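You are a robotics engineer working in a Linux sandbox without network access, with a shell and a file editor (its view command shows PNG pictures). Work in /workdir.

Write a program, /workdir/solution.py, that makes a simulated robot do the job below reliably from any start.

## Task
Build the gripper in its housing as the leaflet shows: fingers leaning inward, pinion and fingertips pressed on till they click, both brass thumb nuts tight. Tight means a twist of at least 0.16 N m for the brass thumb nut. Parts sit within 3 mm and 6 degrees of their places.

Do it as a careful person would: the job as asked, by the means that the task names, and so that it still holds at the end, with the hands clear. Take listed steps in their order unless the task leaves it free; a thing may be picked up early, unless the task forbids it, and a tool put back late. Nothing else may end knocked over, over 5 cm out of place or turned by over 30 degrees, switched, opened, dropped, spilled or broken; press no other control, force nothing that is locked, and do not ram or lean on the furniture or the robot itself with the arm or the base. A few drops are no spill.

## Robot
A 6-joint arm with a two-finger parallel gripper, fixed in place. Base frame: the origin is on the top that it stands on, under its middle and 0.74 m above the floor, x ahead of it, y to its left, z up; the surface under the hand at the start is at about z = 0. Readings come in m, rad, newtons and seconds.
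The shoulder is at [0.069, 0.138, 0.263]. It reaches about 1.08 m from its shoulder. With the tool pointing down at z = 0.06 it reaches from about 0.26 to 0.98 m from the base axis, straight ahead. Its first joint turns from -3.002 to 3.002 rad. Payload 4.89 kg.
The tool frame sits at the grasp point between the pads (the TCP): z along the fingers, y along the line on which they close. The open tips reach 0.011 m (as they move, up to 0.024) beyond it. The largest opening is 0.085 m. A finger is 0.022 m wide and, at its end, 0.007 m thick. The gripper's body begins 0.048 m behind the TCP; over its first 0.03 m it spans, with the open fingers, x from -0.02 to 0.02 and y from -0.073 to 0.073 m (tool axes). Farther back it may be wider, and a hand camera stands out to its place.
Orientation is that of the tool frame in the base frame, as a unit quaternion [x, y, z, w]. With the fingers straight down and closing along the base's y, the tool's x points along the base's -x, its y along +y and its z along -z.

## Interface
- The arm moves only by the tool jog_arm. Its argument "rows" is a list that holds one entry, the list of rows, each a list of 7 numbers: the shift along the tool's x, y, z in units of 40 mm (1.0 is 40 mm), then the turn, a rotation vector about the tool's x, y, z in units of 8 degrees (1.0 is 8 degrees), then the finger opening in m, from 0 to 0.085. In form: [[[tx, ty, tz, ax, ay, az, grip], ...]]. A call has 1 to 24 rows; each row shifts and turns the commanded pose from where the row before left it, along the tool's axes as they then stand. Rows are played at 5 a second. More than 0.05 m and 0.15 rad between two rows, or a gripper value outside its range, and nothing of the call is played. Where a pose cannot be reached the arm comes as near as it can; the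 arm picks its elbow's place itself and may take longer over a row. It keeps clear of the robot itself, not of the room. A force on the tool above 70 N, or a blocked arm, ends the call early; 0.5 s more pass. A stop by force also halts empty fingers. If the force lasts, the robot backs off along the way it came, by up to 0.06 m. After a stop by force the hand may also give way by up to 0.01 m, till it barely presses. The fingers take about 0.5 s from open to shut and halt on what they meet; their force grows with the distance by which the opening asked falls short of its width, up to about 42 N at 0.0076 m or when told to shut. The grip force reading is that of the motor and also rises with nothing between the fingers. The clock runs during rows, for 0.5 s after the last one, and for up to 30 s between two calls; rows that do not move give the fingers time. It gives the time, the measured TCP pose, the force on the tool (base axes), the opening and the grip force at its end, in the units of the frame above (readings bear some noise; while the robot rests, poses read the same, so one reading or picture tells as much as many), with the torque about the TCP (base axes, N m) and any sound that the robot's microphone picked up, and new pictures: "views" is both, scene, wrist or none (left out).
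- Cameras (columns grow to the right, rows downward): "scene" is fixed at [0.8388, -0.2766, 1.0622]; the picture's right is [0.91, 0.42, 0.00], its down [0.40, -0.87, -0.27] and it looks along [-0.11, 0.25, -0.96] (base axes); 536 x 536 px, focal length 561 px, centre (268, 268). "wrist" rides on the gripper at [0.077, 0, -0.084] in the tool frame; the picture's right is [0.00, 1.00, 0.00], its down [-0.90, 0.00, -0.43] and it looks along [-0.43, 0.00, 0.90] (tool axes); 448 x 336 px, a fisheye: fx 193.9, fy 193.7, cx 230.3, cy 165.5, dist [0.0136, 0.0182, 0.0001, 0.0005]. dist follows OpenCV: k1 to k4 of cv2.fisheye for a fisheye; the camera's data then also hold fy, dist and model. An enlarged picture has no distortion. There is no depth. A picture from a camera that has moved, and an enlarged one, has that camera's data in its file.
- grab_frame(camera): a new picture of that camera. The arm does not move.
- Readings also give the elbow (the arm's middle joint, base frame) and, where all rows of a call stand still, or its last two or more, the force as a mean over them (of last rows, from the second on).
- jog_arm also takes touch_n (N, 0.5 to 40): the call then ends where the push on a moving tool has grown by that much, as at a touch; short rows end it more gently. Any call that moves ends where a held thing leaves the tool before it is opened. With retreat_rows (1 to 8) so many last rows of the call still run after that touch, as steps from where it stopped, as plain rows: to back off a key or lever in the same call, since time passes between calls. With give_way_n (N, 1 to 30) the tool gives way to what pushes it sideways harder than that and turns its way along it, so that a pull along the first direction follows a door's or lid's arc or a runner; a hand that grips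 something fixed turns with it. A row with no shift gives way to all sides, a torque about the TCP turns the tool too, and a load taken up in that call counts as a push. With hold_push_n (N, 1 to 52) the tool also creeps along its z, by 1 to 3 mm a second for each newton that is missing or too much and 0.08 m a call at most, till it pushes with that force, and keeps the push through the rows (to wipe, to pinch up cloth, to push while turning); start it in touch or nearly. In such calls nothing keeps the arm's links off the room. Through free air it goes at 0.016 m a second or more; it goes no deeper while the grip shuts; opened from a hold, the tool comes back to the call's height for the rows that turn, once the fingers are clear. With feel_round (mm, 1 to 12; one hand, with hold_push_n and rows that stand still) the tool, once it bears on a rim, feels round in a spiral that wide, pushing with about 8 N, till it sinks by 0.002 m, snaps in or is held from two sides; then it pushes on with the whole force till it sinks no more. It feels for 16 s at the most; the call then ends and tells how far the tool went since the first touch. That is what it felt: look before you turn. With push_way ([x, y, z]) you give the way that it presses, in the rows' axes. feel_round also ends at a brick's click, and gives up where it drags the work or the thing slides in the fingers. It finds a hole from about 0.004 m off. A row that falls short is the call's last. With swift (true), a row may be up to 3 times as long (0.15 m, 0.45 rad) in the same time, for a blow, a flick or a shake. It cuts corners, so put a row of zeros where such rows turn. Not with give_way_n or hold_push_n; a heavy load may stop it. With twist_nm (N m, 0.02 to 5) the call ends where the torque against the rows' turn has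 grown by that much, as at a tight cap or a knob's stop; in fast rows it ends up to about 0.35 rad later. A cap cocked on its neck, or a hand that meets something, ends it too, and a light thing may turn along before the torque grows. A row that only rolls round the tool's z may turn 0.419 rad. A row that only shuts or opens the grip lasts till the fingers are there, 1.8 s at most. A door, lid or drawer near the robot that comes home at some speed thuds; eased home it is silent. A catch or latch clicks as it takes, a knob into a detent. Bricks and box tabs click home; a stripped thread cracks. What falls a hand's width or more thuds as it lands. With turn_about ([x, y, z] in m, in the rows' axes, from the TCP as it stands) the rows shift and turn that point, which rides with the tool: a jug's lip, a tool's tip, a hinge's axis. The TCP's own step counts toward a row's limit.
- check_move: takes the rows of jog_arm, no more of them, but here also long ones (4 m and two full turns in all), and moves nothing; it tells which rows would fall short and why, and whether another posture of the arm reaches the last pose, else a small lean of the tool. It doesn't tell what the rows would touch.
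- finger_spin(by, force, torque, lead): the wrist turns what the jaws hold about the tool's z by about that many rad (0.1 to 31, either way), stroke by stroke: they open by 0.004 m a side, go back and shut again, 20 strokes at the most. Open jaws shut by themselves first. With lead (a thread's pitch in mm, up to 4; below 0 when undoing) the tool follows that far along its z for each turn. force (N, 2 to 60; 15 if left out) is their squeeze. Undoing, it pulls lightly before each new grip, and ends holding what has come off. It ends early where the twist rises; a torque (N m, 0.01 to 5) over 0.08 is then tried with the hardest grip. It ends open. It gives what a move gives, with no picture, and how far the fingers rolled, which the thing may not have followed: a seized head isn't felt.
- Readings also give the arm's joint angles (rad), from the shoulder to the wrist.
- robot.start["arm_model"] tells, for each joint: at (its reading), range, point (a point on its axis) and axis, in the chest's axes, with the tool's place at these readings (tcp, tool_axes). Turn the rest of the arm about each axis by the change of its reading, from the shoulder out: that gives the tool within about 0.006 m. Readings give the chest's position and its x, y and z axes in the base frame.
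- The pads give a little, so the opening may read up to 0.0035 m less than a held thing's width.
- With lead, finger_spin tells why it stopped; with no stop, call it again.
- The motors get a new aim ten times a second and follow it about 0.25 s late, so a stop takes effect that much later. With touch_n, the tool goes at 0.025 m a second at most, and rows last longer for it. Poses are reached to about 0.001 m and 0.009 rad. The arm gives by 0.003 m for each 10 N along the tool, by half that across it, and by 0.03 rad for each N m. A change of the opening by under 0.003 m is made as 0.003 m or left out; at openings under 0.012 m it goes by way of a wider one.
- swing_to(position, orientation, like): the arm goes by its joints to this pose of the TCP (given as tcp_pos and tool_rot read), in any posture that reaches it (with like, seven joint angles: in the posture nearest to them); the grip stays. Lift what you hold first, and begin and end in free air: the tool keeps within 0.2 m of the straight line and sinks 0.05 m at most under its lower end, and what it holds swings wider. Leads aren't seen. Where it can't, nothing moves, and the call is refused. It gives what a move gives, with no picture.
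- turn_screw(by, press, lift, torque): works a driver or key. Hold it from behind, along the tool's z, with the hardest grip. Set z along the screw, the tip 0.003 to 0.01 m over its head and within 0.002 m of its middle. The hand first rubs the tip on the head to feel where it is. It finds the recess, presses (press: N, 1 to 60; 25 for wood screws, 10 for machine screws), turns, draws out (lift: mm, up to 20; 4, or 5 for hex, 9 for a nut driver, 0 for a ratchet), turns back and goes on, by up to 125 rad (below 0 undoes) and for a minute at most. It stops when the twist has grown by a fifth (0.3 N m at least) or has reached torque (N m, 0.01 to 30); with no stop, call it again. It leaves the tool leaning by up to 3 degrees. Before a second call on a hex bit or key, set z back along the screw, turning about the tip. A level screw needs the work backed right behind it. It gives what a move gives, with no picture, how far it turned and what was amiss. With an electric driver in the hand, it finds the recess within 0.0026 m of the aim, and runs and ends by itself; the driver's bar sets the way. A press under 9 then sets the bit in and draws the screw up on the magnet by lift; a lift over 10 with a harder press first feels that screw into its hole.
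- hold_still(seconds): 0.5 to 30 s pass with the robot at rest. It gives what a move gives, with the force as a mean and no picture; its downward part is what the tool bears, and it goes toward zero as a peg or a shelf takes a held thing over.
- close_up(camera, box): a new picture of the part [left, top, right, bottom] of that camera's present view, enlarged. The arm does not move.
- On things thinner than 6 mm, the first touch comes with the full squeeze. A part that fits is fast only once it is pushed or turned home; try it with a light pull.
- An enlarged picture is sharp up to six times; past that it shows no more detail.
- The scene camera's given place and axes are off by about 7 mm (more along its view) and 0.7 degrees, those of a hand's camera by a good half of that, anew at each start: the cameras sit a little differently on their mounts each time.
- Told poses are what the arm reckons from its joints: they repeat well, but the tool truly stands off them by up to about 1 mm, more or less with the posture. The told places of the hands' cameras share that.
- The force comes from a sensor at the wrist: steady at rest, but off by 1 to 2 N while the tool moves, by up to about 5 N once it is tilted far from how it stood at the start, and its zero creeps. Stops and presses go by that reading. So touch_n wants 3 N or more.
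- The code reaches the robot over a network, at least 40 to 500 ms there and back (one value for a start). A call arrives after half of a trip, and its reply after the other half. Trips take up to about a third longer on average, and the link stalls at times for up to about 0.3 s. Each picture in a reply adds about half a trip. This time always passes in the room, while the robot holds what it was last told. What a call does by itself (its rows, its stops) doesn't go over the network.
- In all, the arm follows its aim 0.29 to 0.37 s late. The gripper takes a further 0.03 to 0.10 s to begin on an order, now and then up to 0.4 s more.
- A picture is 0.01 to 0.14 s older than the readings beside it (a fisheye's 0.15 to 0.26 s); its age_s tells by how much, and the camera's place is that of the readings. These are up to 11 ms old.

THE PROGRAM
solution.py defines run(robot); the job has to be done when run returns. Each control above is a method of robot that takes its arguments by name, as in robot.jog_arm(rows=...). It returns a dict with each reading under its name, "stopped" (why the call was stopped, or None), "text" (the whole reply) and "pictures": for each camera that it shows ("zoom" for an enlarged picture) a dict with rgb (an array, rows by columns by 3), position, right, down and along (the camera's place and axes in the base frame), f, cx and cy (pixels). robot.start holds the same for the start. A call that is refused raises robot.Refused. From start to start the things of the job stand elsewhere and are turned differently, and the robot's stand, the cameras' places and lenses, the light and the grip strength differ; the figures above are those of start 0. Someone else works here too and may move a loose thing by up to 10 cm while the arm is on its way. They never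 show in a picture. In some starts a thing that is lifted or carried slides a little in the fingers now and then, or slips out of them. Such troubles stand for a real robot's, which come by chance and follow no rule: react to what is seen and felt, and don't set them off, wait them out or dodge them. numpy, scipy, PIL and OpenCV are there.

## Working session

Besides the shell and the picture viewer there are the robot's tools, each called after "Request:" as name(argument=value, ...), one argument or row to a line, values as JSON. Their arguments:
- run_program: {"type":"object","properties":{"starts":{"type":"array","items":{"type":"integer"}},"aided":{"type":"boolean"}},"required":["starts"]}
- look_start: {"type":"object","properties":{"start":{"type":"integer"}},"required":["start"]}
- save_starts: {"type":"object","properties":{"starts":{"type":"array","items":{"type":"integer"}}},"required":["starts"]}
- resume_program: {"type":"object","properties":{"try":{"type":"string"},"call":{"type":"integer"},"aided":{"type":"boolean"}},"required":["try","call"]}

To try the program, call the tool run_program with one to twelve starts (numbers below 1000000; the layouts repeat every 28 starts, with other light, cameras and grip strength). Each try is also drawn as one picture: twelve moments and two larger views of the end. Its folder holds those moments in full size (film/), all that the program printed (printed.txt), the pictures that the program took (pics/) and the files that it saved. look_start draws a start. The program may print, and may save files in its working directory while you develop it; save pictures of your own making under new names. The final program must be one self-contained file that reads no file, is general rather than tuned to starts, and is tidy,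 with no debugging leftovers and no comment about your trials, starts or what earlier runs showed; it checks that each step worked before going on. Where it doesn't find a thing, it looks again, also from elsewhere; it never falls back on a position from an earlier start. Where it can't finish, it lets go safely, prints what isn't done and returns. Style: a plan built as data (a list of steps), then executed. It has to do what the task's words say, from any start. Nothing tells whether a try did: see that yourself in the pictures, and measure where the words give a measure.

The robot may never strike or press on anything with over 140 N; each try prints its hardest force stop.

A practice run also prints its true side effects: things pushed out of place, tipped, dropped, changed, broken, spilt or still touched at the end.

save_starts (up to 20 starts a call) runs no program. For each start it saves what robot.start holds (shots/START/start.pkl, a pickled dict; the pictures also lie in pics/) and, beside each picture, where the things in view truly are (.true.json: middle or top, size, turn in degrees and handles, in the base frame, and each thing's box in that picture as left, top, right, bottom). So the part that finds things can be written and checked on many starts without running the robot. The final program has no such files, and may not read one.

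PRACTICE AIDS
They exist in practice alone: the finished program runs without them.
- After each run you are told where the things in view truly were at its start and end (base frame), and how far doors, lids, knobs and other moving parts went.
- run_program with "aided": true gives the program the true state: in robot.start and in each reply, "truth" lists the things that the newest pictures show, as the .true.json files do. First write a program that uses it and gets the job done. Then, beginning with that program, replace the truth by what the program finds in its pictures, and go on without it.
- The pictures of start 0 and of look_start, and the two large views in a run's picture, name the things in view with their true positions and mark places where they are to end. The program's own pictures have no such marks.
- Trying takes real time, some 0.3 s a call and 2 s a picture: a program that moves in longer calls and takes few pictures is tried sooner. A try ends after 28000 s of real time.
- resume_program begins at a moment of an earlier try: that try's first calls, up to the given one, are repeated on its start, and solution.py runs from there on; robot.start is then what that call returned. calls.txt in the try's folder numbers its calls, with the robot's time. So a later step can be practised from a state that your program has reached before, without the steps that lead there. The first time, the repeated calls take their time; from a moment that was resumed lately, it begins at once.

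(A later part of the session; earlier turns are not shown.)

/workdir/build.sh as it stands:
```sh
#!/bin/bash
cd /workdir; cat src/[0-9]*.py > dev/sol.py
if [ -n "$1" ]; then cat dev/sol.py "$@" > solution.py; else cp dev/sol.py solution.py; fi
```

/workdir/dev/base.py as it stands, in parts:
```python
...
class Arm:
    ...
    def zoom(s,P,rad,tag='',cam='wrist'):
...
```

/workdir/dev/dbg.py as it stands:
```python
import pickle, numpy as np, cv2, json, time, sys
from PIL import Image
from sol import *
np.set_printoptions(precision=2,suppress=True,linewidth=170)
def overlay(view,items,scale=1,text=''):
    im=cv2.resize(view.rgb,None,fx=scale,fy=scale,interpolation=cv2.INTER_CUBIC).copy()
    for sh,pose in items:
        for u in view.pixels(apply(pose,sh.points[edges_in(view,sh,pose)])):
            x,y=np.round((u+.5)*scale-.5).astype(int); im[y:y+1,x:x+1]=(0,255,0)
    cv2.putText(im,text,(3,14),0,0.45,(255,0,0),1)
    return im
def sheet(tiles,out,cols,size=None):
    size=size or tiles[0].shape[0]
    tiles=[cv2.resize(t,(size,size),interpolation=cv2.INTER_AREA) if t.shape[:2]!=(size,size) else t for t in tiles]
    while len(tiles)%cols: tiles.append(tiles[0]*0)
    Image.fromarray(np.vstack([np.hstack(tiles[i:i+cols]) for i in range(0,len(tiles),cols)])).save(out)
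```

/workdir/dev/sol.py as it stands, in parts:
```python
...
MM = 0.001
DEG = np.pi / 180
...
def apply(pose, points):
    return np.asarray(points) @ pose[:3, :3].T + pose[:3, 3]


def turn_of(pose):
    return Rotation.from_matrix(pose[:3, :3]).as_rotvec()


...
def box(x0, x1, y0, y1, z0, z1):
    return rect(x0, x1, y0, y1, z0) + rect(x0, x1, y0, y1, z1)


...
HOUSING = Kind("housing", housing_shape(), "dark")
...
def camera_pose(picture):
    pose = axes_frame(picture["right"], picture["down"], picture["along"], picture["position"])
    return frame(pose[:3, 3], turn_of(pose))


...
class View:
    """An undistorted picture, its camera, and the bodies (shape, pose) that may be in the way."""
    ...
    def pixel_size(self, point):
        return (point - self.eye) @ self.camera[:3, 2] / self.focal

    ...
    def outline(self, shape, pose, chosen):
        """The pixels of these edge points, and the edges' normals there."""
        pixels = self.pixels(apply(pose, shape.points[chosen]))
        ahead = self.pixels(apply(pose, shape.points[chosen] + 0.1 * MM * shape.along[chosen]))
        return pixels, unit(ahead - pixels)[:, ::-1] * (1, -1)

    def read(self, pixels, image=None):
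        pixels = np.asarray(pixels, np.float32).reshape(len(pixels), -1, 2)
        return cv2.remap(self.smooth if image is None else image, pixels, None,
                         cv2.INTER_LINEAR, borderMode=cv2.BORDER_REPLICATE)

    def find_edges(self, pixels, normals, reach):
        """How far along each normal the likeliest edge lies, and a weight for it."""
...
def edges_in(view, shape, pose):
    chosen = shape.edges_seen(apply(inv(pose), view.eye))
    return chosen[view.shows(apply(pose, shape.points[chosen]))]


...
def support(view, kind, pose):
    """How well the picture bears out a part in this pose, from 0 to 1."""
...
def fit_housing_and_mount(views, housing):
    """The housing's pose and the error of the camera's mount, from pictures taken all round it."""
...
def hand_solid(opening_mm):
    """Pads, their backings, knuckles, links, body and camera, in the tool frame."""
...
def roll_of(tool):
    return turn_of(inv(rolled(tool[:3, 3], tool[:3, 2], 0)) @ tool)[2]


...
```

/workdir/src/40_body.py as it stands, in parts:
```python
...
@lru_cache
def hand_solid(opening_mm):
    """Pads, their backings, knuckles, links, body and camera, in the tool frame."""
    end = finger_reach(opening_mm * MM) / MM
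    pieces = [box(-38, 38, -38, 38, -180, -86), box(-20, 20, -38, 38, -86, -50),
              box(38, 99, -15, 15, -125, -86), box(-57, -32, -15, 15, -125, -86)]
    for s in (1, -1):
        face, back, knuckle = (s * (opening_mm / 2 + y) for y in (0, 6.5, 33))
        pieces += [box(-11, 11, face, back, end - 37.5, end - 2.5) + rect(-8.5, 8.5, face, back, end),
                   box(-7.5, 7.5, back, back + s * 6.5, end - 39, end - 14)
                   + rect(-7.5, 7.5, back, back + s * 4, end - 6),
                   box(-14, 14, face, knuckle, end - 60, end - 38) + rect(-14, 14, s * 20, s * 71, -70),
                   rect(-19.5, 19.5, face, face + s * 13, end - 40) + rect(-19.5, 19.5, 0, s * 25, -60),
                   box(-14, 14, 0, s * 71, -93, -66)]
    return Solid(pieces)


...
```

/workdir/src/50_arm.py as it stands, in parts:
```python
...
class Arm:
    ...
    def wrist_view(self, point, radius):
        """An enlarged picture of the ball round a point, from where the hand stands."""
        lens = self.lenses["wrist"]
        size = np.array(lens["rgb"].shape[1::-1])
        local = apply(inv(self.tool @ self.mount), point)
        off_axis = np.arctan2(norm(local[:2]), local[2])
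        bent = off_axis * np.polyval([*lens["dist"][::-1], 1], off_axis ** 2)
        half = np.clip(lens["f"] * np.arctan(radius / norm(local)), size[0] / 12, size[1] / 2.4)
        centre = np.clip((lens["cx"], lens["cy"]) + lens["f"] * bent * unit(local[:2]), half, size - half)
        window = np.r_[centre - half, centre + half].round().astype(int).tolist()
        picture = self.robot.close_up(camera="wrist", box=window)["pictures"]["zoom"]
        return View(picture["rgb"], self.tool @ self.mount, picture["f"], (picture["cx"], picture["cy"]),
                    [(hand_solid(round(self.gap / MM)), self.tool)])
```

Request:
run_program(
  starts=[23,2,11,18,0,26],
)

```text
start 23: the program ran to its end; ended at 61 s after 29 calls; force stops 0; side effects: none; picture: runs/016_start23/film.png
truly, at the start (base frame, m): servo middle [0.58, -0.267, 0.022], turned 171.0 degrees; toothed rack middle [0.894, -0.258, 0.016], turned 148.0 degrees; gripper finger middle [0.52, -0.213, 0.032], turned -58.0 degrees; toothed rack middle [1.008, -0.419, 0.016], turned -128.0 degrees; gripper finger middle [0.672, -0.252, 0.032], turned 14.0 degrees; cover plate middle [0.86, -0.123, 0.009], turned 159.0 degrees; pinion middle [0.715, -0.049, 0.005], turned -155.0 degrees; fingertip middle [0.606, -0.133, 0.008], turned 13.0 degrees; fingertip middle [0.45, -0.142, 0.008], turned -68.0 degrees; brass thumb nut middle [0.665, -0.307, 0.007], turned -75.0 degrees; brass thumb nut middle [0.959, 0.007, 0.007], turned -47.0 degrees
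truly, at the end (base frame, m): servo middle [0.58, -0.267, 0.022], turned 171.0 degrees; toothed rack middle [0.894, -0.258, 0.016], turned 148.0 degrees; gripper finger middle [0.52, -0.213, 0.032], turned -58.0 degrees; toothed rack middle [1.008, -0.419, 0.016], turned -128.0 degrees; gripper finger middle [0.672, -0.252, 0.032], turned 14.0 degrees; cover plate middle [0.86, -0.123, 0.009], turned 159.0 degrees; pinion middle [0.715, -0.049, 0.005], turned -155.0 degrees; fingertip middle [0.606, -0.133, 0.008], turned 13.0 degrees; fingertip middle [0.45, -0.142, 0.008], turned -68.0 degrees; brass thumb nut middle [0.665, -0.307, 0.007], turned -75.0 degrees; brass thumb nut middle [0.959, 0.007, 0.007], turned -47.0 degrees; leaflet middle [0.627, 0.096, 0.133], turned 0.0 degrees
cal 7 2.248046174 [  8.11 -12.33   0.14] [ 709.81 -169.68    0.14] [ 0.16  0.02 -0.48] [ 2.56  0.37 -6.02] [-0.54 -0.22  0.63]
61.2

start 2: the program ran to its end; ended at 66 s after 29 calls; force stops 0; side effects: none; picture: runs/016_start2/film.png
truly, at the start (base frame, m): servo middle [0.683, 0.438, 0.022], turned -96.0 degrees; toothed rack middle [0.501, 0.066, 0.016], turned -49.0 degrees; gripper finger middle [0.904, 0.399, 0.032], turned -81.0 degrees; toothed rack middle [0.57, 0.447, 0.016], turned 38.0 degrees; gripper finger middle [0.536, 0.538, 0.032], turned -123.0 degrees; cover plate middle [0.565, 0.203, 0.009], turned 94.0 degrees; pinion middle [0.857, 0.457, 0.005], turned 0.0 degrees; fingertip middle [0.652, 0.481, 0.008], turned 90.0 degrees; fingertip middle [0.722, 0.395, 0.008], turned 51.0 degrees; brass thumb nut middle [0.475, 0.163, 0.007], turned -147.0 degrees; brass thumb nut middle [0.441, 0.189, 0.007], turned -135.0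 degrees; leaflet middle [0.399, -0.3, 0.133], turned -135.0 degrees; lobed disc middle [0.375, -0.021, 0.01], turned -123.0 degrees; roller middle [0.316, 0.054, 0.008], turned -135.0 degrees; roller middle [0.348, 0.086, 0.008], turned -135.0 degrees; roller middle [0.284, 0.023, 0.008], turned -135.0 degrees
truly, at the end (base frame, m): servo middle [0.683, 0.438, 0.022], turned -96.0 degrees; toothed rack middle [0.501, 0.066, 0.016], turned -49.0 degrees; gripper finger middle [0.904, 0.399, 0.032], turned -81.0 degrees; toothed rack middle [0.57, 0.447, 0.016], turned 38.0 degrees; gripper finger middle [0.536, 0.538, 0.032], turned -123.0 degrees; cover plate middle [0.565, 0.203, 0.009], turned 94.0 degrees; pinion middle [0.857, 0.457, 0.005], turned 0.0 degrees; fingertip middle [0.652, 0.481, 0.008], turned 90.0 degrees; fingertip middle [0.722, 0.395, 0.008], turned 51.0 degrees; brass thumb nut middle [0.475, 0.163, 0.007], turned -147.0 degrees; brass thumb nut middle [0.441, 0.189, 0.007], turned -135.0 degrees; leaflet middle [0.819, 0.102, 0.133], turned -133.0 degrees
cal 7 1.9101798369999994 [ 8.93 -8.53 -0.52] [650.32 325.22  -0.51] [  -0.01   -0.02 -135.38] [-2.45  0.81 -4.57] [ 0.2  -0.05  0.47]
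65.3

start 11: the program ran to its end; ended at 53 s after 28 calls; force stops 0; side effects: none; picture: runs/016_start11/film.png
truly, at the start (base frame, m): servo middle [0.492, -0.311, 0.022], turned 112.0 degrees; toothed rack middle [0.438, -0.595, 0.016], turned 52.0 degrees; gripper finger middle [0.53, -0.273, 0.032], turned 69.0 degrees; toothed rack middle [0.895, -0.655, 0.016], turned -5.0 degrees; gripper finger middle [0.444, -0.266, 0.032], turned 17.0 degrees; cover plate middle [0.567, -0.688, 0.009], turned 34.0 degrees; pinion middle [0.607, -0.348, 0.005], turned -17.0 degrees; fingertip middle [0.532, -0.559, 0.008], turned -178.0 degrees; fingertip middle [0.283, -0.587, 0.008], turned 144.0 degrees; brass thumb nut middle [0.644, -0.599, 0.007], turned 115.0 degrees; brass thumb nut middle [0.513, -0.774, 0.007], turned -152.0 degrees; leaflet middle [0.74, -0.261, 0.133], turned -46.0 degrees
truly, at the end (base frame, m): servo middle [0.492, -0.311, 0.022], turned 112.0 degrees; toothed rack middle [0.438, -0.595, 0.016], turned 52.0 degrees; gripper finger middle [0.53, -0.273, 0.032], turned 69.0 degrees; toothed rack middle [0.895, -0.655, 0.016], turned -5.0 degrees; gripper finger middle [0.444, -0.266, 0.032], turned 17.0 degrees; cover plate middle [0.567, -0.688, 0.009], turned 34.0 degrees; pinion middle [0.607, -0.348, 0.005], turned -17.0 degrees; fingertip middle [0.532, -0.559, 0.008], turned -178.0 degrees; fingertip middle [0.283, -0.587, 0.008], turned 144.0 degrees; brass thumb nut middle [0.644, -0.599, 0.007], turned 115.0 degrees; brass thumb nut middle [0.513, -0.774, 0.007], turned -152.0 degrees; leaflet middle [0.74, -0.261, 0.133], turned -46.0 degrees
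cal 7 1.9048531999999998 [1.24 2.43 0.62] [ 594.81 -481.05    0.62] [  0.01  -0.13 -44.81] [ 1.23 -1.68  4.56] [-0.26  0.01 -0.09]
52.8

start 18: the program ran to its end; ended at 53 s after 26 calls; force stops 0; side effects: none; picture: runs/016_start18/film.png
truly, at the start (base frame, m): servo middle [0.707, -0.436, 0.022], turned -98.0 degrees; toothed rack middle [0.616, -0.507, 0.016], turned 92.0 degrees; gripper finger middle [0.677, -0.174, 0.032], turned -75.0 degrees; toothed rack middle [0.788, -0.487, 0.016], turned 141.0 degrees; gripper finger middle [0.618, -0.241, 0.032], turned 24.0 degrees; cover plate middle [1.011, -0.418, 0.009], turned 19.0 degrees; pinion middle [0.469, -0.153, 0.005], turned -73.0 degrees; fingertip middle [0.809, -0.218, 0.008], turned -83.0 degrees; fingertip middle [0.523, -0.249, 0.008], turned 13.0 degrees; brass thumb nut middle [0.924, -0.548, 0.007], turned -143.0 degrees; brass thumb nut middle [0.624, -0.609, 0.007], turned -4.0 degrees; leaflet middle [0.889, -0.113, 0.133], turned -46.0 degrees
truly, at the end (base frame, m): servo middle [0.707, -0.436, 0.022], turned -98.0 degrees; toothed rack middle [0.616, -0.507, 0.016], turned 92.0 degrees; gripper finger middle [0.677, -0.174, 0.032], turned -75.0 degrees; toothed rack middle [0.788, -0.487, 0.016], turned 141.0 degrees; gripper finger middle [0.618, -0.241, 0.032], turned 24.0 degrees; cover plate middle [1.011, -0.418, 0.009], turned 19.0 degrees; pinion middle [0.469, -0.153, 0.005], turned -73.0 degrees; fingertip middle [0.809, -0.218, 0.008], turned -83.0 degrees; fingertip middle [0.523, -0.249, 0.008], turned 13.0 degrees; brass thumb nut middle [0.924, -0.548, 0.007], turned -143.0 degrees; brass thumb nut middle [0.624, -0.609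, 0.007], turned -4.0 degrees; leaflet middle [0.889, -0.113, 0.133], turned -46.0 degrees
cal 6 1.6815785850000005 [ 9.87 22.4  -0.72] [ 735.71 -339.08   -0.72] [  0.25  -0.05 -45.31] [ 4.64 -1.55  3.06] [-0.09 -0.36 -0.03]
52.3

start 0: the program ran to its end; ended at 56 s after 29 calls; force stops 0; side effects: none; picture: runs/016_start0/film.png
truly, at the start (base frame, m): servo middle [0.835, 0.108, 0.022], turned -110.0 degrees; toothed rack middle [0.985, -0.258, 0.016], turned 47.0 degrees; gripper finger middle [0.546, -0.072, 0.032], turned 69.0 degrees; toothed rack middle [0.895, -0.07, 0.016], turned -162.0 degrees; gripper finger middle [0.476, -0.251, 0.032], turned -125.0 degrees; cover plate middle [1.051, -0.001, 0.009], turned -42.0 degrees; pinion middle [0.79, -0.133, 0.005], turned -107.0 degrees; fingertip middle [0.582, 0.061, 0.008], turned 58.0 degrees; fingertip middle [0.859, 0.034, 0.008], turned 134.0 degrees; brass thumb nut middle [0.913, -0.172, 0.007], turned 144.0 degrees; brass thumb nut middle [1.061, -0.103, 0.007], turned 143.0 degrees
truly, at the end (base frame, m): servo middle [0.835, 0.108, 0.022], turned -110.0 degrees; toothed rack middle [0.985, -0.258, 0.016], turned 47.0 degrees; gripper finger middle [0.546, -0.072, 0.032], turned 69.0 degrees; toothed rack middle [0.895, -0.07, 0.016], turned -162.0 degrees; gripper finger middle [0.476, -0.251, 0.032], turned -125.0 degrees; cover plate middle [1.051, -0.001, 0.009], turned -42.0 degrees; pinion middle [0.79, -0.133, 0.005], turned -107.0 degrees; fingertip middle [0.582, 0.061, 0.008], turned 58.0 degrees; fingertip middle [0.859, 0.034, 0.008], turned 134.0 degrees; brass thumb nut middle [0.913, -0.172, 0.007], turned 144.0 degrees; brass thumb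 nut middle [1.061, -0.103, 0.007], turned 143.0 degrees; leaflet middle [0.757, 0.256, 0.133], turned -1.0 degrees
cal 7 1.9160098639999994 [-0.88  5.13 -0.07] [760.01 -20.16  -0.07] [ 0.05  0.04 -0.06] [-1.74 -0.04  4.12] [ 0.03  0.08 -0.02]
55.4

start 26: the program ran to its end; ended at 56 s after 29 calls; force stops 0; side effects: none; picture: runs/016_start26/film.png
truly, at the start (base frame, m): servo middle [0.148, 0.639, 0.022], turned -52.0 degrees; toothed rack middle [0.378, 0.399, 0.016], turned -122.0 degrees; gripper finger middle [0.109, 0.845, 0.032], turned 48.0 degrees; toothed rack middle [0.127, 0.5, 0.016], turned 165.0 degrees; gripper finger middle [0.315, 0.747, 0.032], turned -52.0 degrees; cover plate middle [0.305, 0.524, 0.009], turned -2.0 degrees; pinion middle [0.094, 0.903, 0.005], turned 26.0 degrees; fingertip middle [0.246, 0.803, 0.008], turned 5.0 degrees; fingertip middle [0.071, 0.648, 0.008], turned -113.0 degrees; brass thumb nut middle [0.12, 0.57, 0.007], turned -84.0 degrees; brass thumb nut middle [0.214, 0.427, 0.007], turned -176.0 degrees; lobed disc middle [0.28, 0.25, 0.01], turned -78.0 degrees; leaflet middle [0.487, 0.691, 0.133], turned -97.0 degrees; roller middle [0.185, 0.307, 0.008], turned -90.0 degrees; roller middle [0.185, 0.262, 0.008], turned -90.0 degrees; roller middle [0.14, 0.33, 0.008], turned -90.0 degrees
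truly, at the end (base frame, m): servo middle [0.148, 0.639, 0.022], turned -52.0 degrees; toothed rack middle [0.378, 0.399, 0.016], turned -122.0 degrees; gripper finger middle [0.109, 0.845, 0.032], turned 48.0 degrees; toothed rack middle [0.127, 0.5, 0.016], turned 165.0 degrees; gripper finger middle [0.315, 0.747, 0.032], turned -52.0 degrees; cover plate middle [0.305, 0.524, 0.009], turned -2.0 degrees; pinion middle [0.094, 0.903, 0.005], turned 26.0 degrees; fingertip middle [0.246, 0.803, 0.008], turned 5.0 degrees; fingertip middle [0.071, 0.648, 0.008], turned -113.0 degrees; brass thumb nut middle [0.12, 0.57, 0.007], turned -84.0 degrees; brass thumb nut middle [0.214, 0.427, 0.007], turned -176.0 degrees; leaflet middle [0.487, 0.691, 0.133], turned -97.0 degrees
cal 7 1.930098494 [ 0.14  4.93 -0.89] [229.99 690.32  -0.89] [  0.08  -0.05 -90.12] [ 3.7  -3.76  2.34] [-0.41 -0.22 -0.02]
55.4
```

```bash
cd /workdir/dev && cat >> dbg.py <<'E'
def load(run):
    d=pickle.load(open(f'/workdir/runs/{run}/log.pkl','rb'))
    d['V']=[View(v['rgb'],v['camera'],v['focal'],v['centre'],[(hand_solid(round(v['gap']/MM)),v['tool'])]) for v in d['views']]
    return d
def resid(view,shape,pose):
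    ch=edges_in(view,shape,pose); px,n=view.outline(shape,pose,ch); m,w=view.find_edges(px,n,2.5); return np.median(abs(m[w>0.3]))*view.pixel_size(apply(pose,shape.middle))*1000
E
python3 - <<'E'
from dbg import *
tiles=[]
for s in (23,2,11,18,0,26):
    d=load(f'016_start{s}'); V=d['V'][:-6]; H,E=d['H'],d['E']
    for it in range(3):
        VV=[View(v.rgb,v.camera@E,v.focal,v.centre+.5,v.blockers) for v in V]
        print(s,H[:3,3]*1000,turn_of(H)/DEG,E[:3,3]*1000,turn_of(E)/DEG,np.array([resid(v,HOUSING.shape,H) for v in VV]),'%.2f'%np.median([support(v,HOUSING,H) for v in VV]))
        if it<2: H,e=fit_housing_and_mount(VV,H); E=E@e
    if s in (18,0): tiles+=[v.rgb for v in d['V'][-6:]]
sheet(tiles,'/tmp/m.png',4,380)
E
```

```text
Traceback (most recent call last):
  File "<stdin>", line 7, in <module>
  File "/workdir/dev/dbg.py", line 22, in resid
    ch=edges_in(view,shape,pose); px,n=view.outline(shape,pose,ch); m,w=view.find_edges(px,n,2.5); return np.median(abs(m[w>0.3]))*view.pixel_size(apply(pose,shape.middle))*1000
                                                                        ~~~~~~~~~~~~~~~^^^^^^^^^^
  File "/workdir/dev/sol.py", line 411, in find_edges
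    profile = sum(self.read(lines + along * side) for side in (-1.5, 0, 1.5)) / 3
              ~~~^^^^^^^^^^^^^^^^^^^^^^^^^^^^^^^^^^^^^^^^^^^^^^^^^^^^^^^^^^^^
  File "/workdir/dev/sol.py", line 411, in <genexpr>
    profile = sum(self.read(lines + along * side) for side in (-1.5, 0, 1.5)) / 3
                  ~~~~~~~~~^^^^^^^^^^^^^^^^^^^^^^
  File "/workdir/dev/sol.py", line 402, in read
    pixels = np.asarray(pixels, np.float32).reshape(len(pixels), -1, 2)
ValueError: cannot reshape array of size 0 into shape (0,newaxis,2)
```

View /tmp/m.png

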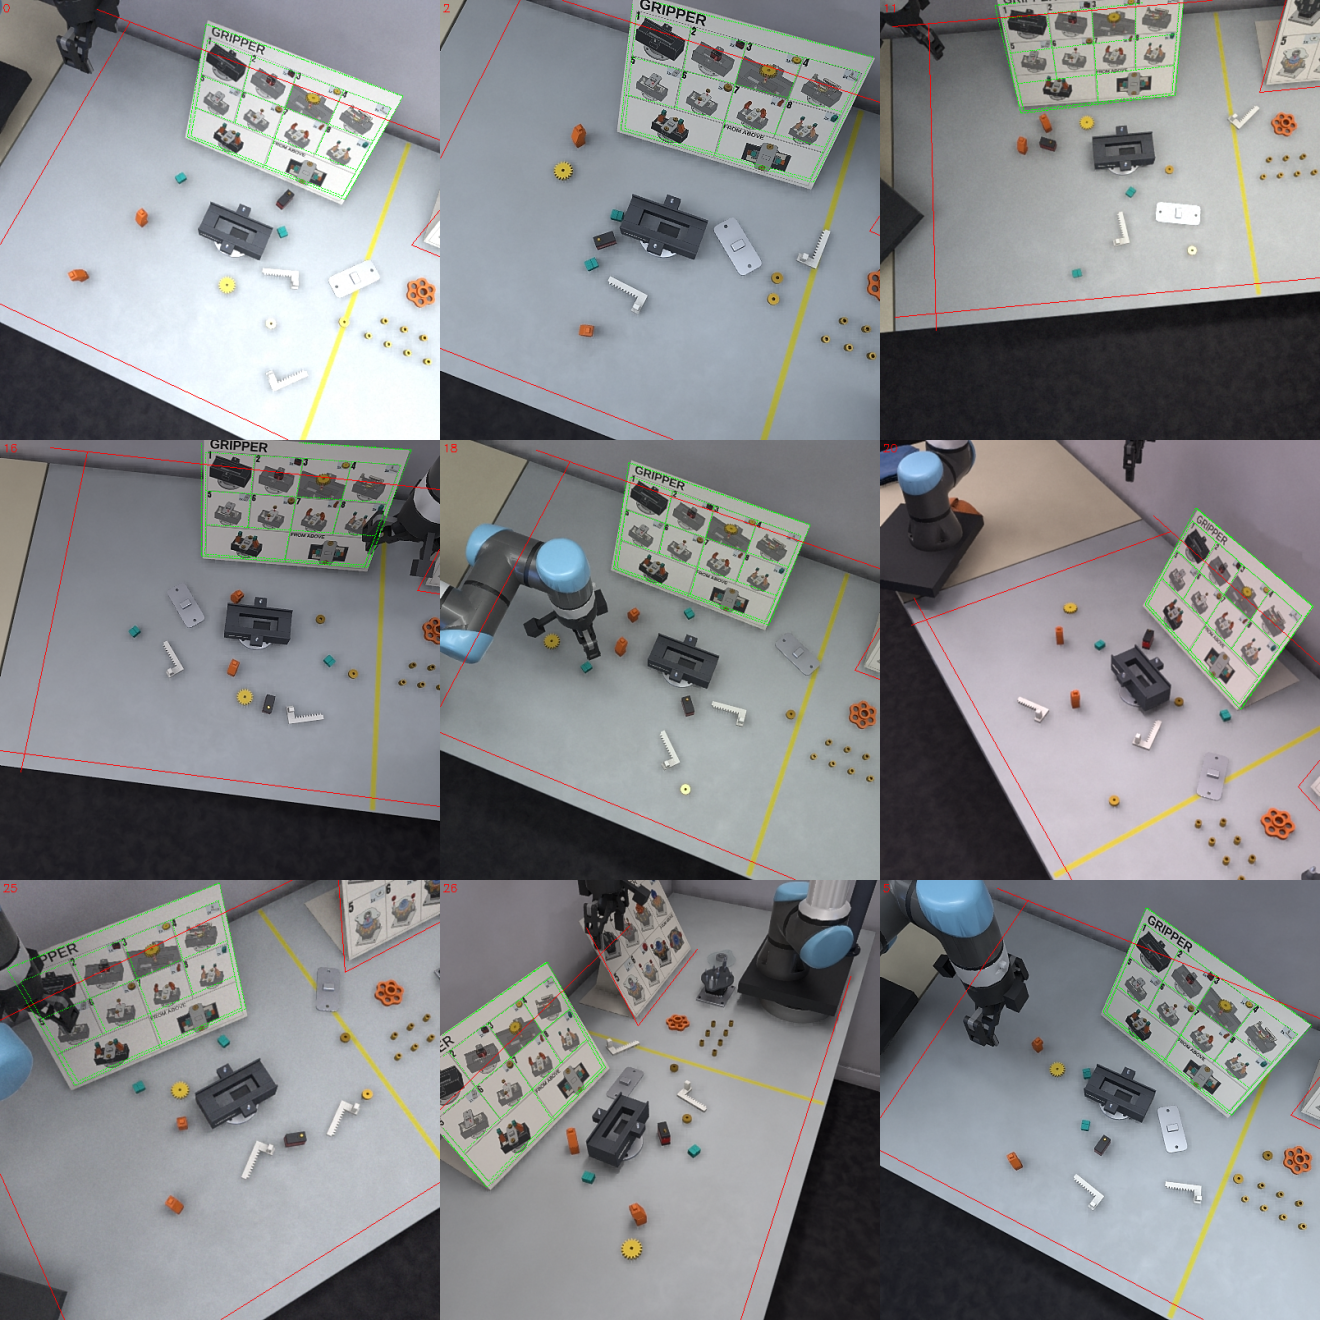

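```bash
cd /workdir && python3 - <<'E'
p='src/40_body.py'; s=open(p).read()
s=s.replace('def hand_solid(opening_mm):','def hand_solid(opening_mm, camera=True):')
s=s.replace('''    pieces = [box(-38, 38, -38, 38, -180, -86), box(-20, 20, -38, 38, -86, -50),
              box(38, 99, -15, 15, -125, -86), box(-57, -32, -15, 15, -125, -86)]
''','''    pieces = [box(-38, 38, -38, 38, -180, -86), box(-20, 20, -38, 38, -86, -50), box(-57, -32, -15, 15, -125, -86)]
    if camera:
        pieces.append(box(38, 99, -15, 15, -125, -86))
''')
open(p,'w').write(s)
p='src/50_arm.py'; s=open(p).read()
s=s.replace('hand_solid(round(self.gap / MM))','hand_solid(round(self.gap / MM), camera=False)')
open(p,'w').write(s)
p='dev/dbg.py'; s=open(p).read()
s=s.replace("hand_solid(round(v['gap']/MM))","hand_solid(round(v['gap']/MM),camera=False)")
open(p,'w').write(s)
E
./build.sh; cd dev; cat > t4.py <<'E'
from dbg import *
tiles=[]
for s in (23,2,11,18,0,26):
    d=load(f'016_start{s}'); V=d['V'][:-6]; H,E=d['H'],d['E']
    for it in range(3):
        VV=[View(v.rgb,v.camera@E,v.focal,v.centre+.5,v.blockers) for v in V]
        print(s,H[:3,3]*1000,turn_of(H)/DEG,E[:3,3]*1000,turn_of(E)/DEG,np.array([resid(v,HOUSING.shape,H) for v in VV]),'%.2f'%np.median([support(v,HOUSING,H) for v in VV]))
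        if it<2: H,e=fit_housing_and_mount(VV,H); E=E@e
    if s in (18,0): tiles+=[v.rgb for v in d['V'][-6:]]
sheet(tiles,'/tmp/m.png',4,380)
E
python3 t4.py
```

```text
23 [ 709.81 -169.68    0.14] [ 0.16  0.02 -0.48] [ 2.56  0.37 -6.02] [-0.54 -0.22  0.63] [0.13 0.1  0.1  0.07 0.25 0.12 0.1 ] 0.84
23 [ 709.8  -169.62    0.15] [ 0.21  0.02 -0.62] [ 2.69  0.36 -6.04] [-0.55 -0.29  0.77] [0.11 0.1  0.1  0.08 0.26 0.12 0.1 ] 0.85
23 [ 709.8  -169.6     0.16] [ 0.22  0.02 -0.65] [ 2.71  0.37 -6.04] [-0.55 -0.3   0.8 ] [0.11 0.09 0.1  0.08 0.26 0.13 0.1 ] 0.85
2 [650.32 325.22  -0.51] [  -0.01   -0.02 -135.38] [-2.45  0.81 -4.57] [ 0.2  -0.05  0.47] [0.09 0.15 0.13 0.14 0.13 0.11 0.12] 0.82
2 [650.31 325.24  -0.5 ] [  -0.02    0.   -135.49] [-2.44  0.85 -4.58] [ 0.21 -0.08  0.58] [0.09 0.15 0.13 0.14 0.13 0.11 0.12] 0.81
2 [650.31 325.25  -0.49] [  -0.02    0.01 -135.52] [-2.43  0.86 -4.59] [ 0.21 -0.08  0.61] [0.09 0.14 0.13 0.14 0.13 0.1  0.12] 0.81
11 [ 594.81 -481.05    0.62] [  0.01  -0.13 -44.81] [ 1.23 -1.68  4.56] [-0.26  0.01 -0.09] [0.13 0.09 0.12 0.12 0.13 0.24 0.13] 0.80
11 [ 594.83 -481.06    0.62] [  0.    -0.15 -44.79] [ 1.26 -1.74  4.54] [-0.27  0.   -0.11] [0.13 0.09 0.12 0.12 0.13 0.24 0.13] 0.80
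11 [ 594.83 -481.06    0.62] [  0.    -0.15 -44.78] [ 1.27 -1.74  4.54] [-0.27  0.   -0.12] [0.13 0.09 0.12 0.12 0.13 0.24 0.13] 0.80
18 [ 735.71 -339.08   -0.72] [  0.25  -0.05 -45.31] [ 4.64 -1.55  3.06] [-0.09 -0.36 -0.03] [0.12 0.15 0.13 0.12 0.31 0.17] 0.78
18 [ 735.74 -339.05   -0.75] [  0.28  -0.07 -45.33] [ 4.75 -1.62  3.08] [-0.1  -0.39 -0.01] [0.12 0.15 0.13 0.12 0.31 0.17] 0.78
18 [ 735.75 -339.05   -0.75] [  0.28  -0.07 -45.33] [ 4.75 -1.63  3.08] [-0.1  -0.39 -0.01] [0.13 0.15 0.13 0.12 0.31 0.17] 0.78
0 [760.01 -20.16  -0.07] [ 0.05  0.04 -0.06] [-1.74 -0.04  4.12] [ 0.03  0.08 -0.02] [0.15 0.11 0.47 0.13 0.12 0.13 0.12] 0.78
0 [760.01 -20.16  -0.08] [ 0.05  0.04 -0.05] [-1.77 -0.03  4.13] [ 0.04  0.1  -0.03] [0.15 0.11 0.47 0.13 0.12 0.13 0.12] 0.78
0 [760.01 -20.16  -0.08] [ 0.05  0.04 -0.04] [-1.78 -0.03  4.13] [ 0.04  0.1  -0.04] [0.15 0.11 0.47 0.13 0.12 0.13 0.12] 0.78
26 [229.99 690.32  -0.89] [  0.08  -0.05 -90.12] [ 3.7  -3.76  2.34] [-0.41 -0.22 -0.02] [0.11 0.11 0.12 0.11 0.12 0.13 0.12] 0.84
26 [230.   690.32  -0.9 ] [  0.09  -0.05 -90.15] [ 3.78 -3.83  2.33] [-0.42 -0.24 -0.  ] [0.11 0.11 0.12 0.11 0.12 0.13 0.11] 0.84
26 [230.   690.33  -0.9 ] [  0.09  -0.05 -90.16] [ 3.79 -3.83  2.33] [-0.42 -0.25  0.  ] [0.11 0.11 0.12 0.11 0.12 0.13 0.11] 0.84
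```

```bash
cd /workdir/dev && python3 - <<'E'
from dbg import *
import glob
for s in (0,18):
    d=load(f'016_start{s}')
    fs=sorted(glob.glob(f'../runs/016_start{s}/pics/*zoom.json'))
    for f,v in zip(fs,d['V']):
        j=json.load(open(f)); C=camera_pose({k:np.array(x) for k,x in j.items() if k in('right','down','along','position')})
        print(s,(C[:3,3]-v.eye)*1000,turn_of(inv(C)@v.camera)/DEG,j.get('age_s'))
        if f==fs[6]: break
E
```

```text
0 [-0.01  0.82  0.24] [0.09 0.11 0.02] 0.194
0 [0.53 0.36 0.33] [0.1  0.02 0.05] 0.185
0 [-0.26  0.21  0.15] [0.13 0.04 0.01] 0.189
0 [-0.57 -0.15  0.17] [-0.    0.01  0.11] 0.203
0 [-0.75  0.12  0.15] [-0.08  0.02  0.14] 0.182
0 [-0.64  0.81 -0.07] [-0.03  0.13  0.15] 0.175
0 [-0.19  1.09 -0.08] [-0.02  0.11  0.14] 0.189
18 [-0.48  0.68  0.3 ] [-0.2  -0.02 -0.04] 0.184
18 [0.42 0.39 0.46] [-0.16 -0.02  0.05] 0.172
18 [0.12 0.25 0.4 ] [ 0.    0.03 -0.06] 0.171
18 [-0.51 -0.18  0.5 ] [ 0.05 -0.08 -0.07] 0.175
18 [-1.04 -0.2   0.29] [-0.09 -0.11 -0.1 ] 0.157
18 [-0.96  0.17  0.28] [-0.04 -0.13 -0.06] 0.166
18 [1.73 4.56 3.7 ] [-0.15 -0.47 -0.02] 0.161
```

View /tmp/m.png

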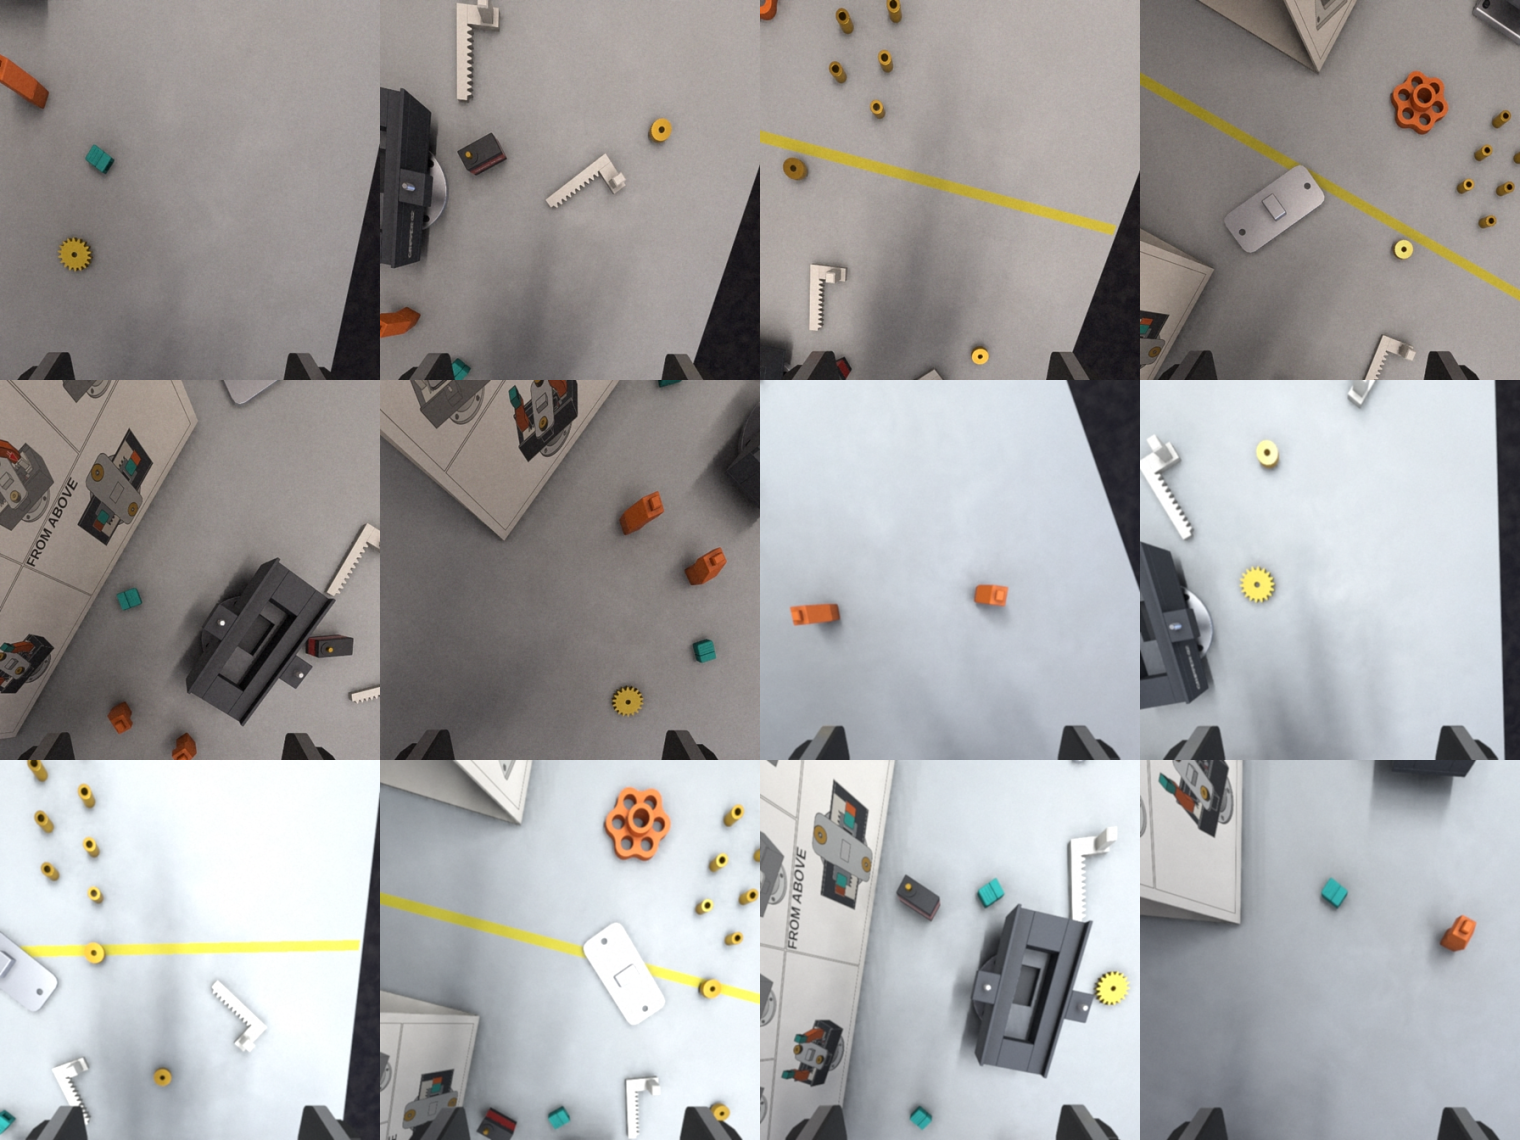

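```bash
cd /workdir/dev && python3 - <<'E'
from dbg import *
import glob
for s in (23,2,11,18,0,26):
    d=load(f'016_start{s}'); H,E=d['H'],d['E']
    fs=sorted(glob.glob(f'../runs/016_start{s}/pics/*zoom.json'))
    Cs=[camera_pose({k:np.array(x) for k,x in json.load(open(f)).items() if k in('right','down','along','position')}) for f in fs]
    V=d['V'][:-6]
    for it in range(3):
        VV=[View(v.rgb,C@E,v.focal,v.centre+.5,v.blockers) for v,C in zip(V,Cs)]
        if it<2: H,e=fit_housing_and_mount(VV,H); E=E@e
    print(s,H[:3,3]*1000,turn_of(H)/DEG,E[:3,3]*1000,turn_of(E)/DEG,np.array([resid(v,HOUSING.shape,H) for v in VV]),'%.2f'%np.median([support(v,HOUSING,H) for v in VV]))
    if s in(0,18):
      for C,v in zip(Cs,d['views']): M=inv(v['tool'])@C; print('   ',M[:3,3]*1000,turn_of(inv(inv(d['views'][0]['tool'])@Cs[0])@M)/DEG,'%.2f'%roll_of(v['tool']),(v['tool'][:3,:3]@(M[:3,3]-[.077,0,-.084]))*1000)
E
```

```text
23 [ 709.68 -169.12    0.57] [0.17 0.11 0.1 ] [ 1.63  1.03 -6.31] [-0.45  0.15  0.03] [0.11 0.12 0.09 0.21 0.15 0.11 0.13] 0.80
2 [650.48 324.75   0.25] [   0.01   -0.16 -134.98] [-2.49  0.69 -5.28] [0.1  0.03 0.08] [0.11 0.09 0.1  0.1  0.12 0.1  0.12] 0.83
11 [ 594.03 -481.19    1.17] [ -0.09  -0.06 -44.86] [ 0.51 -2.6   3.89] [-0.3   0.1  -0.04] [0.1  0.13 0.11 0.15 0.19 0.1  0.11] 0.82
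18 [ 735.35 -339.44    0.23] [  0.07  -0.09 -44.82] [ 2.96 -3.03  2.03] [-0.43  0.1  -0.42] [0.14 0.13 0.12 0.11 0.16 0.11] 0.81
    [ 76.64   0.45 -84.9 ] [-0. -0.  0.] -2.40 [-0.51  0.27  0.9 ]
    [ 76.82  -0.19 -84.94] [-0.05 -0.   -0.09] -1.60 [-0.08  0.22  0.95]
    [ 77.23   0.32 -85.  ] [-0.21 -0.05  0.02] -0.80 [-0.29  0.27  1.  ]
    [ 77.27  -0.43 -85.1 ] [-0.25  0.06  0.03] 0.80 [-0.45  0.22  1.1 ]
    [ 76.59  -0.36 -85.19] [-0.11  0.09  0.06] 1.60 [-0.92  0.14  0.92]
    [ 76.46  -0.15 -84.88] [-0.17  0.11  0.02] 2.40 [-0.55  0.1   0.88]
    [ 76.56   0.14 -85.11] [-0.14  0.08 -0.04] 2.80 [-0.59  0.32  1.  ]
    [ 76.48   0.23 -84.92] [-0.04  0.07  0.12] 2.80 [-0.69  0.2   0.81]
    [ 76.51   0.3  -85.01] [-0.12  0.02 -0.02] 2.80 [-0.71  0.14  0.9 ]
    [ 76.9   -0.09 -85.  ] [-0.16  0.1  -0.05] 2.80 [-0.4   0.29  0.88]
    [ 76.53   0.1  -85.34] [-0.08  0.08 -0.03] 2.80 [-0.72  0.1   1.22]
    [ 76.54  -0.   -84.99] [-0.15  0.11  0.04] 2.80 [-0.65  0.09  0.88]
0 [759.54 -19.19   0.22] [ 0.19  0.16 -0.12] [-0.94  0.19  3.99] [0.08 0.1  0.14] [0.09 0.1  0.14 0.08 0.1  0.1  0.18] 0.77
    [ 76.03   0.02 -85.34] [-0. -0.  0.] -2.40 [-0.59  0.77  1.34]
    [ 76.23  -0.04 -85.21] [-0.    0.09 -0.03] -1.59 [-0.3   0.76  1.17]
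    [ 76.8    0.82 -85.25] [-0.04  0.06  0.01] -0.80 [-0.3   0.79  1.25]
    [ 77.25   0.24 -85.09] [ 0.09  0.1  -0.09] 0.00 [0.13 0.28 1.1 ]
    [ 77.17  -0.09 -85.26] [ 0.17  0.09 -0.12] 0.80 [-0.17  0.1   1.26]
    [ 77.25  -0.35 -85.29] [ 0.12 -0.02 -0.13] 1.60 [-0.72  0.37  1.09]
    [ 77.05  -0.55 -85.03] [ 0.11 -0.01 -0.12] 2.40 [-0.22  0.51  1.03]
    [ 76.77  -0.2  -85.13] [ 0.04 -0.04 -0.09] 2.80 [-0.31  0.38  1.07]
    [ 76.51  -0.42 -85.1 ] [ 0.    0.08 -0.09] 2.80 [-0.61  0.55  0.97]
    [ 76.78  -0.41 -85.3 ] [-0.   -0.05 -0.05] 2.79 [-0.46  0.46  1.21]
    [ 76.86  -0.41 -85.35] [ 0.01 -0.08 -0.07] 2.80 [-0.5   0.35  1.28]
    [ 76.8   -0.59 -85.39] [ 0.05  0.02 -0.05] 2.80 [-0.59  0.5   1.31]
    [ 76.86  -0.43 -85.34] [ 0.07 -0.04 -0.07] 2.80 [-0.42  0.39  1.29]
26 [230.26 689.99   0.02] [  0.18  -0.08 -89.97] [ 3.09 -2.84  1.51] [-0.38 -0.11 -0.15] [0.1  0.1  0.11 0.14 0.11 0.09 0.11] 0.83
```

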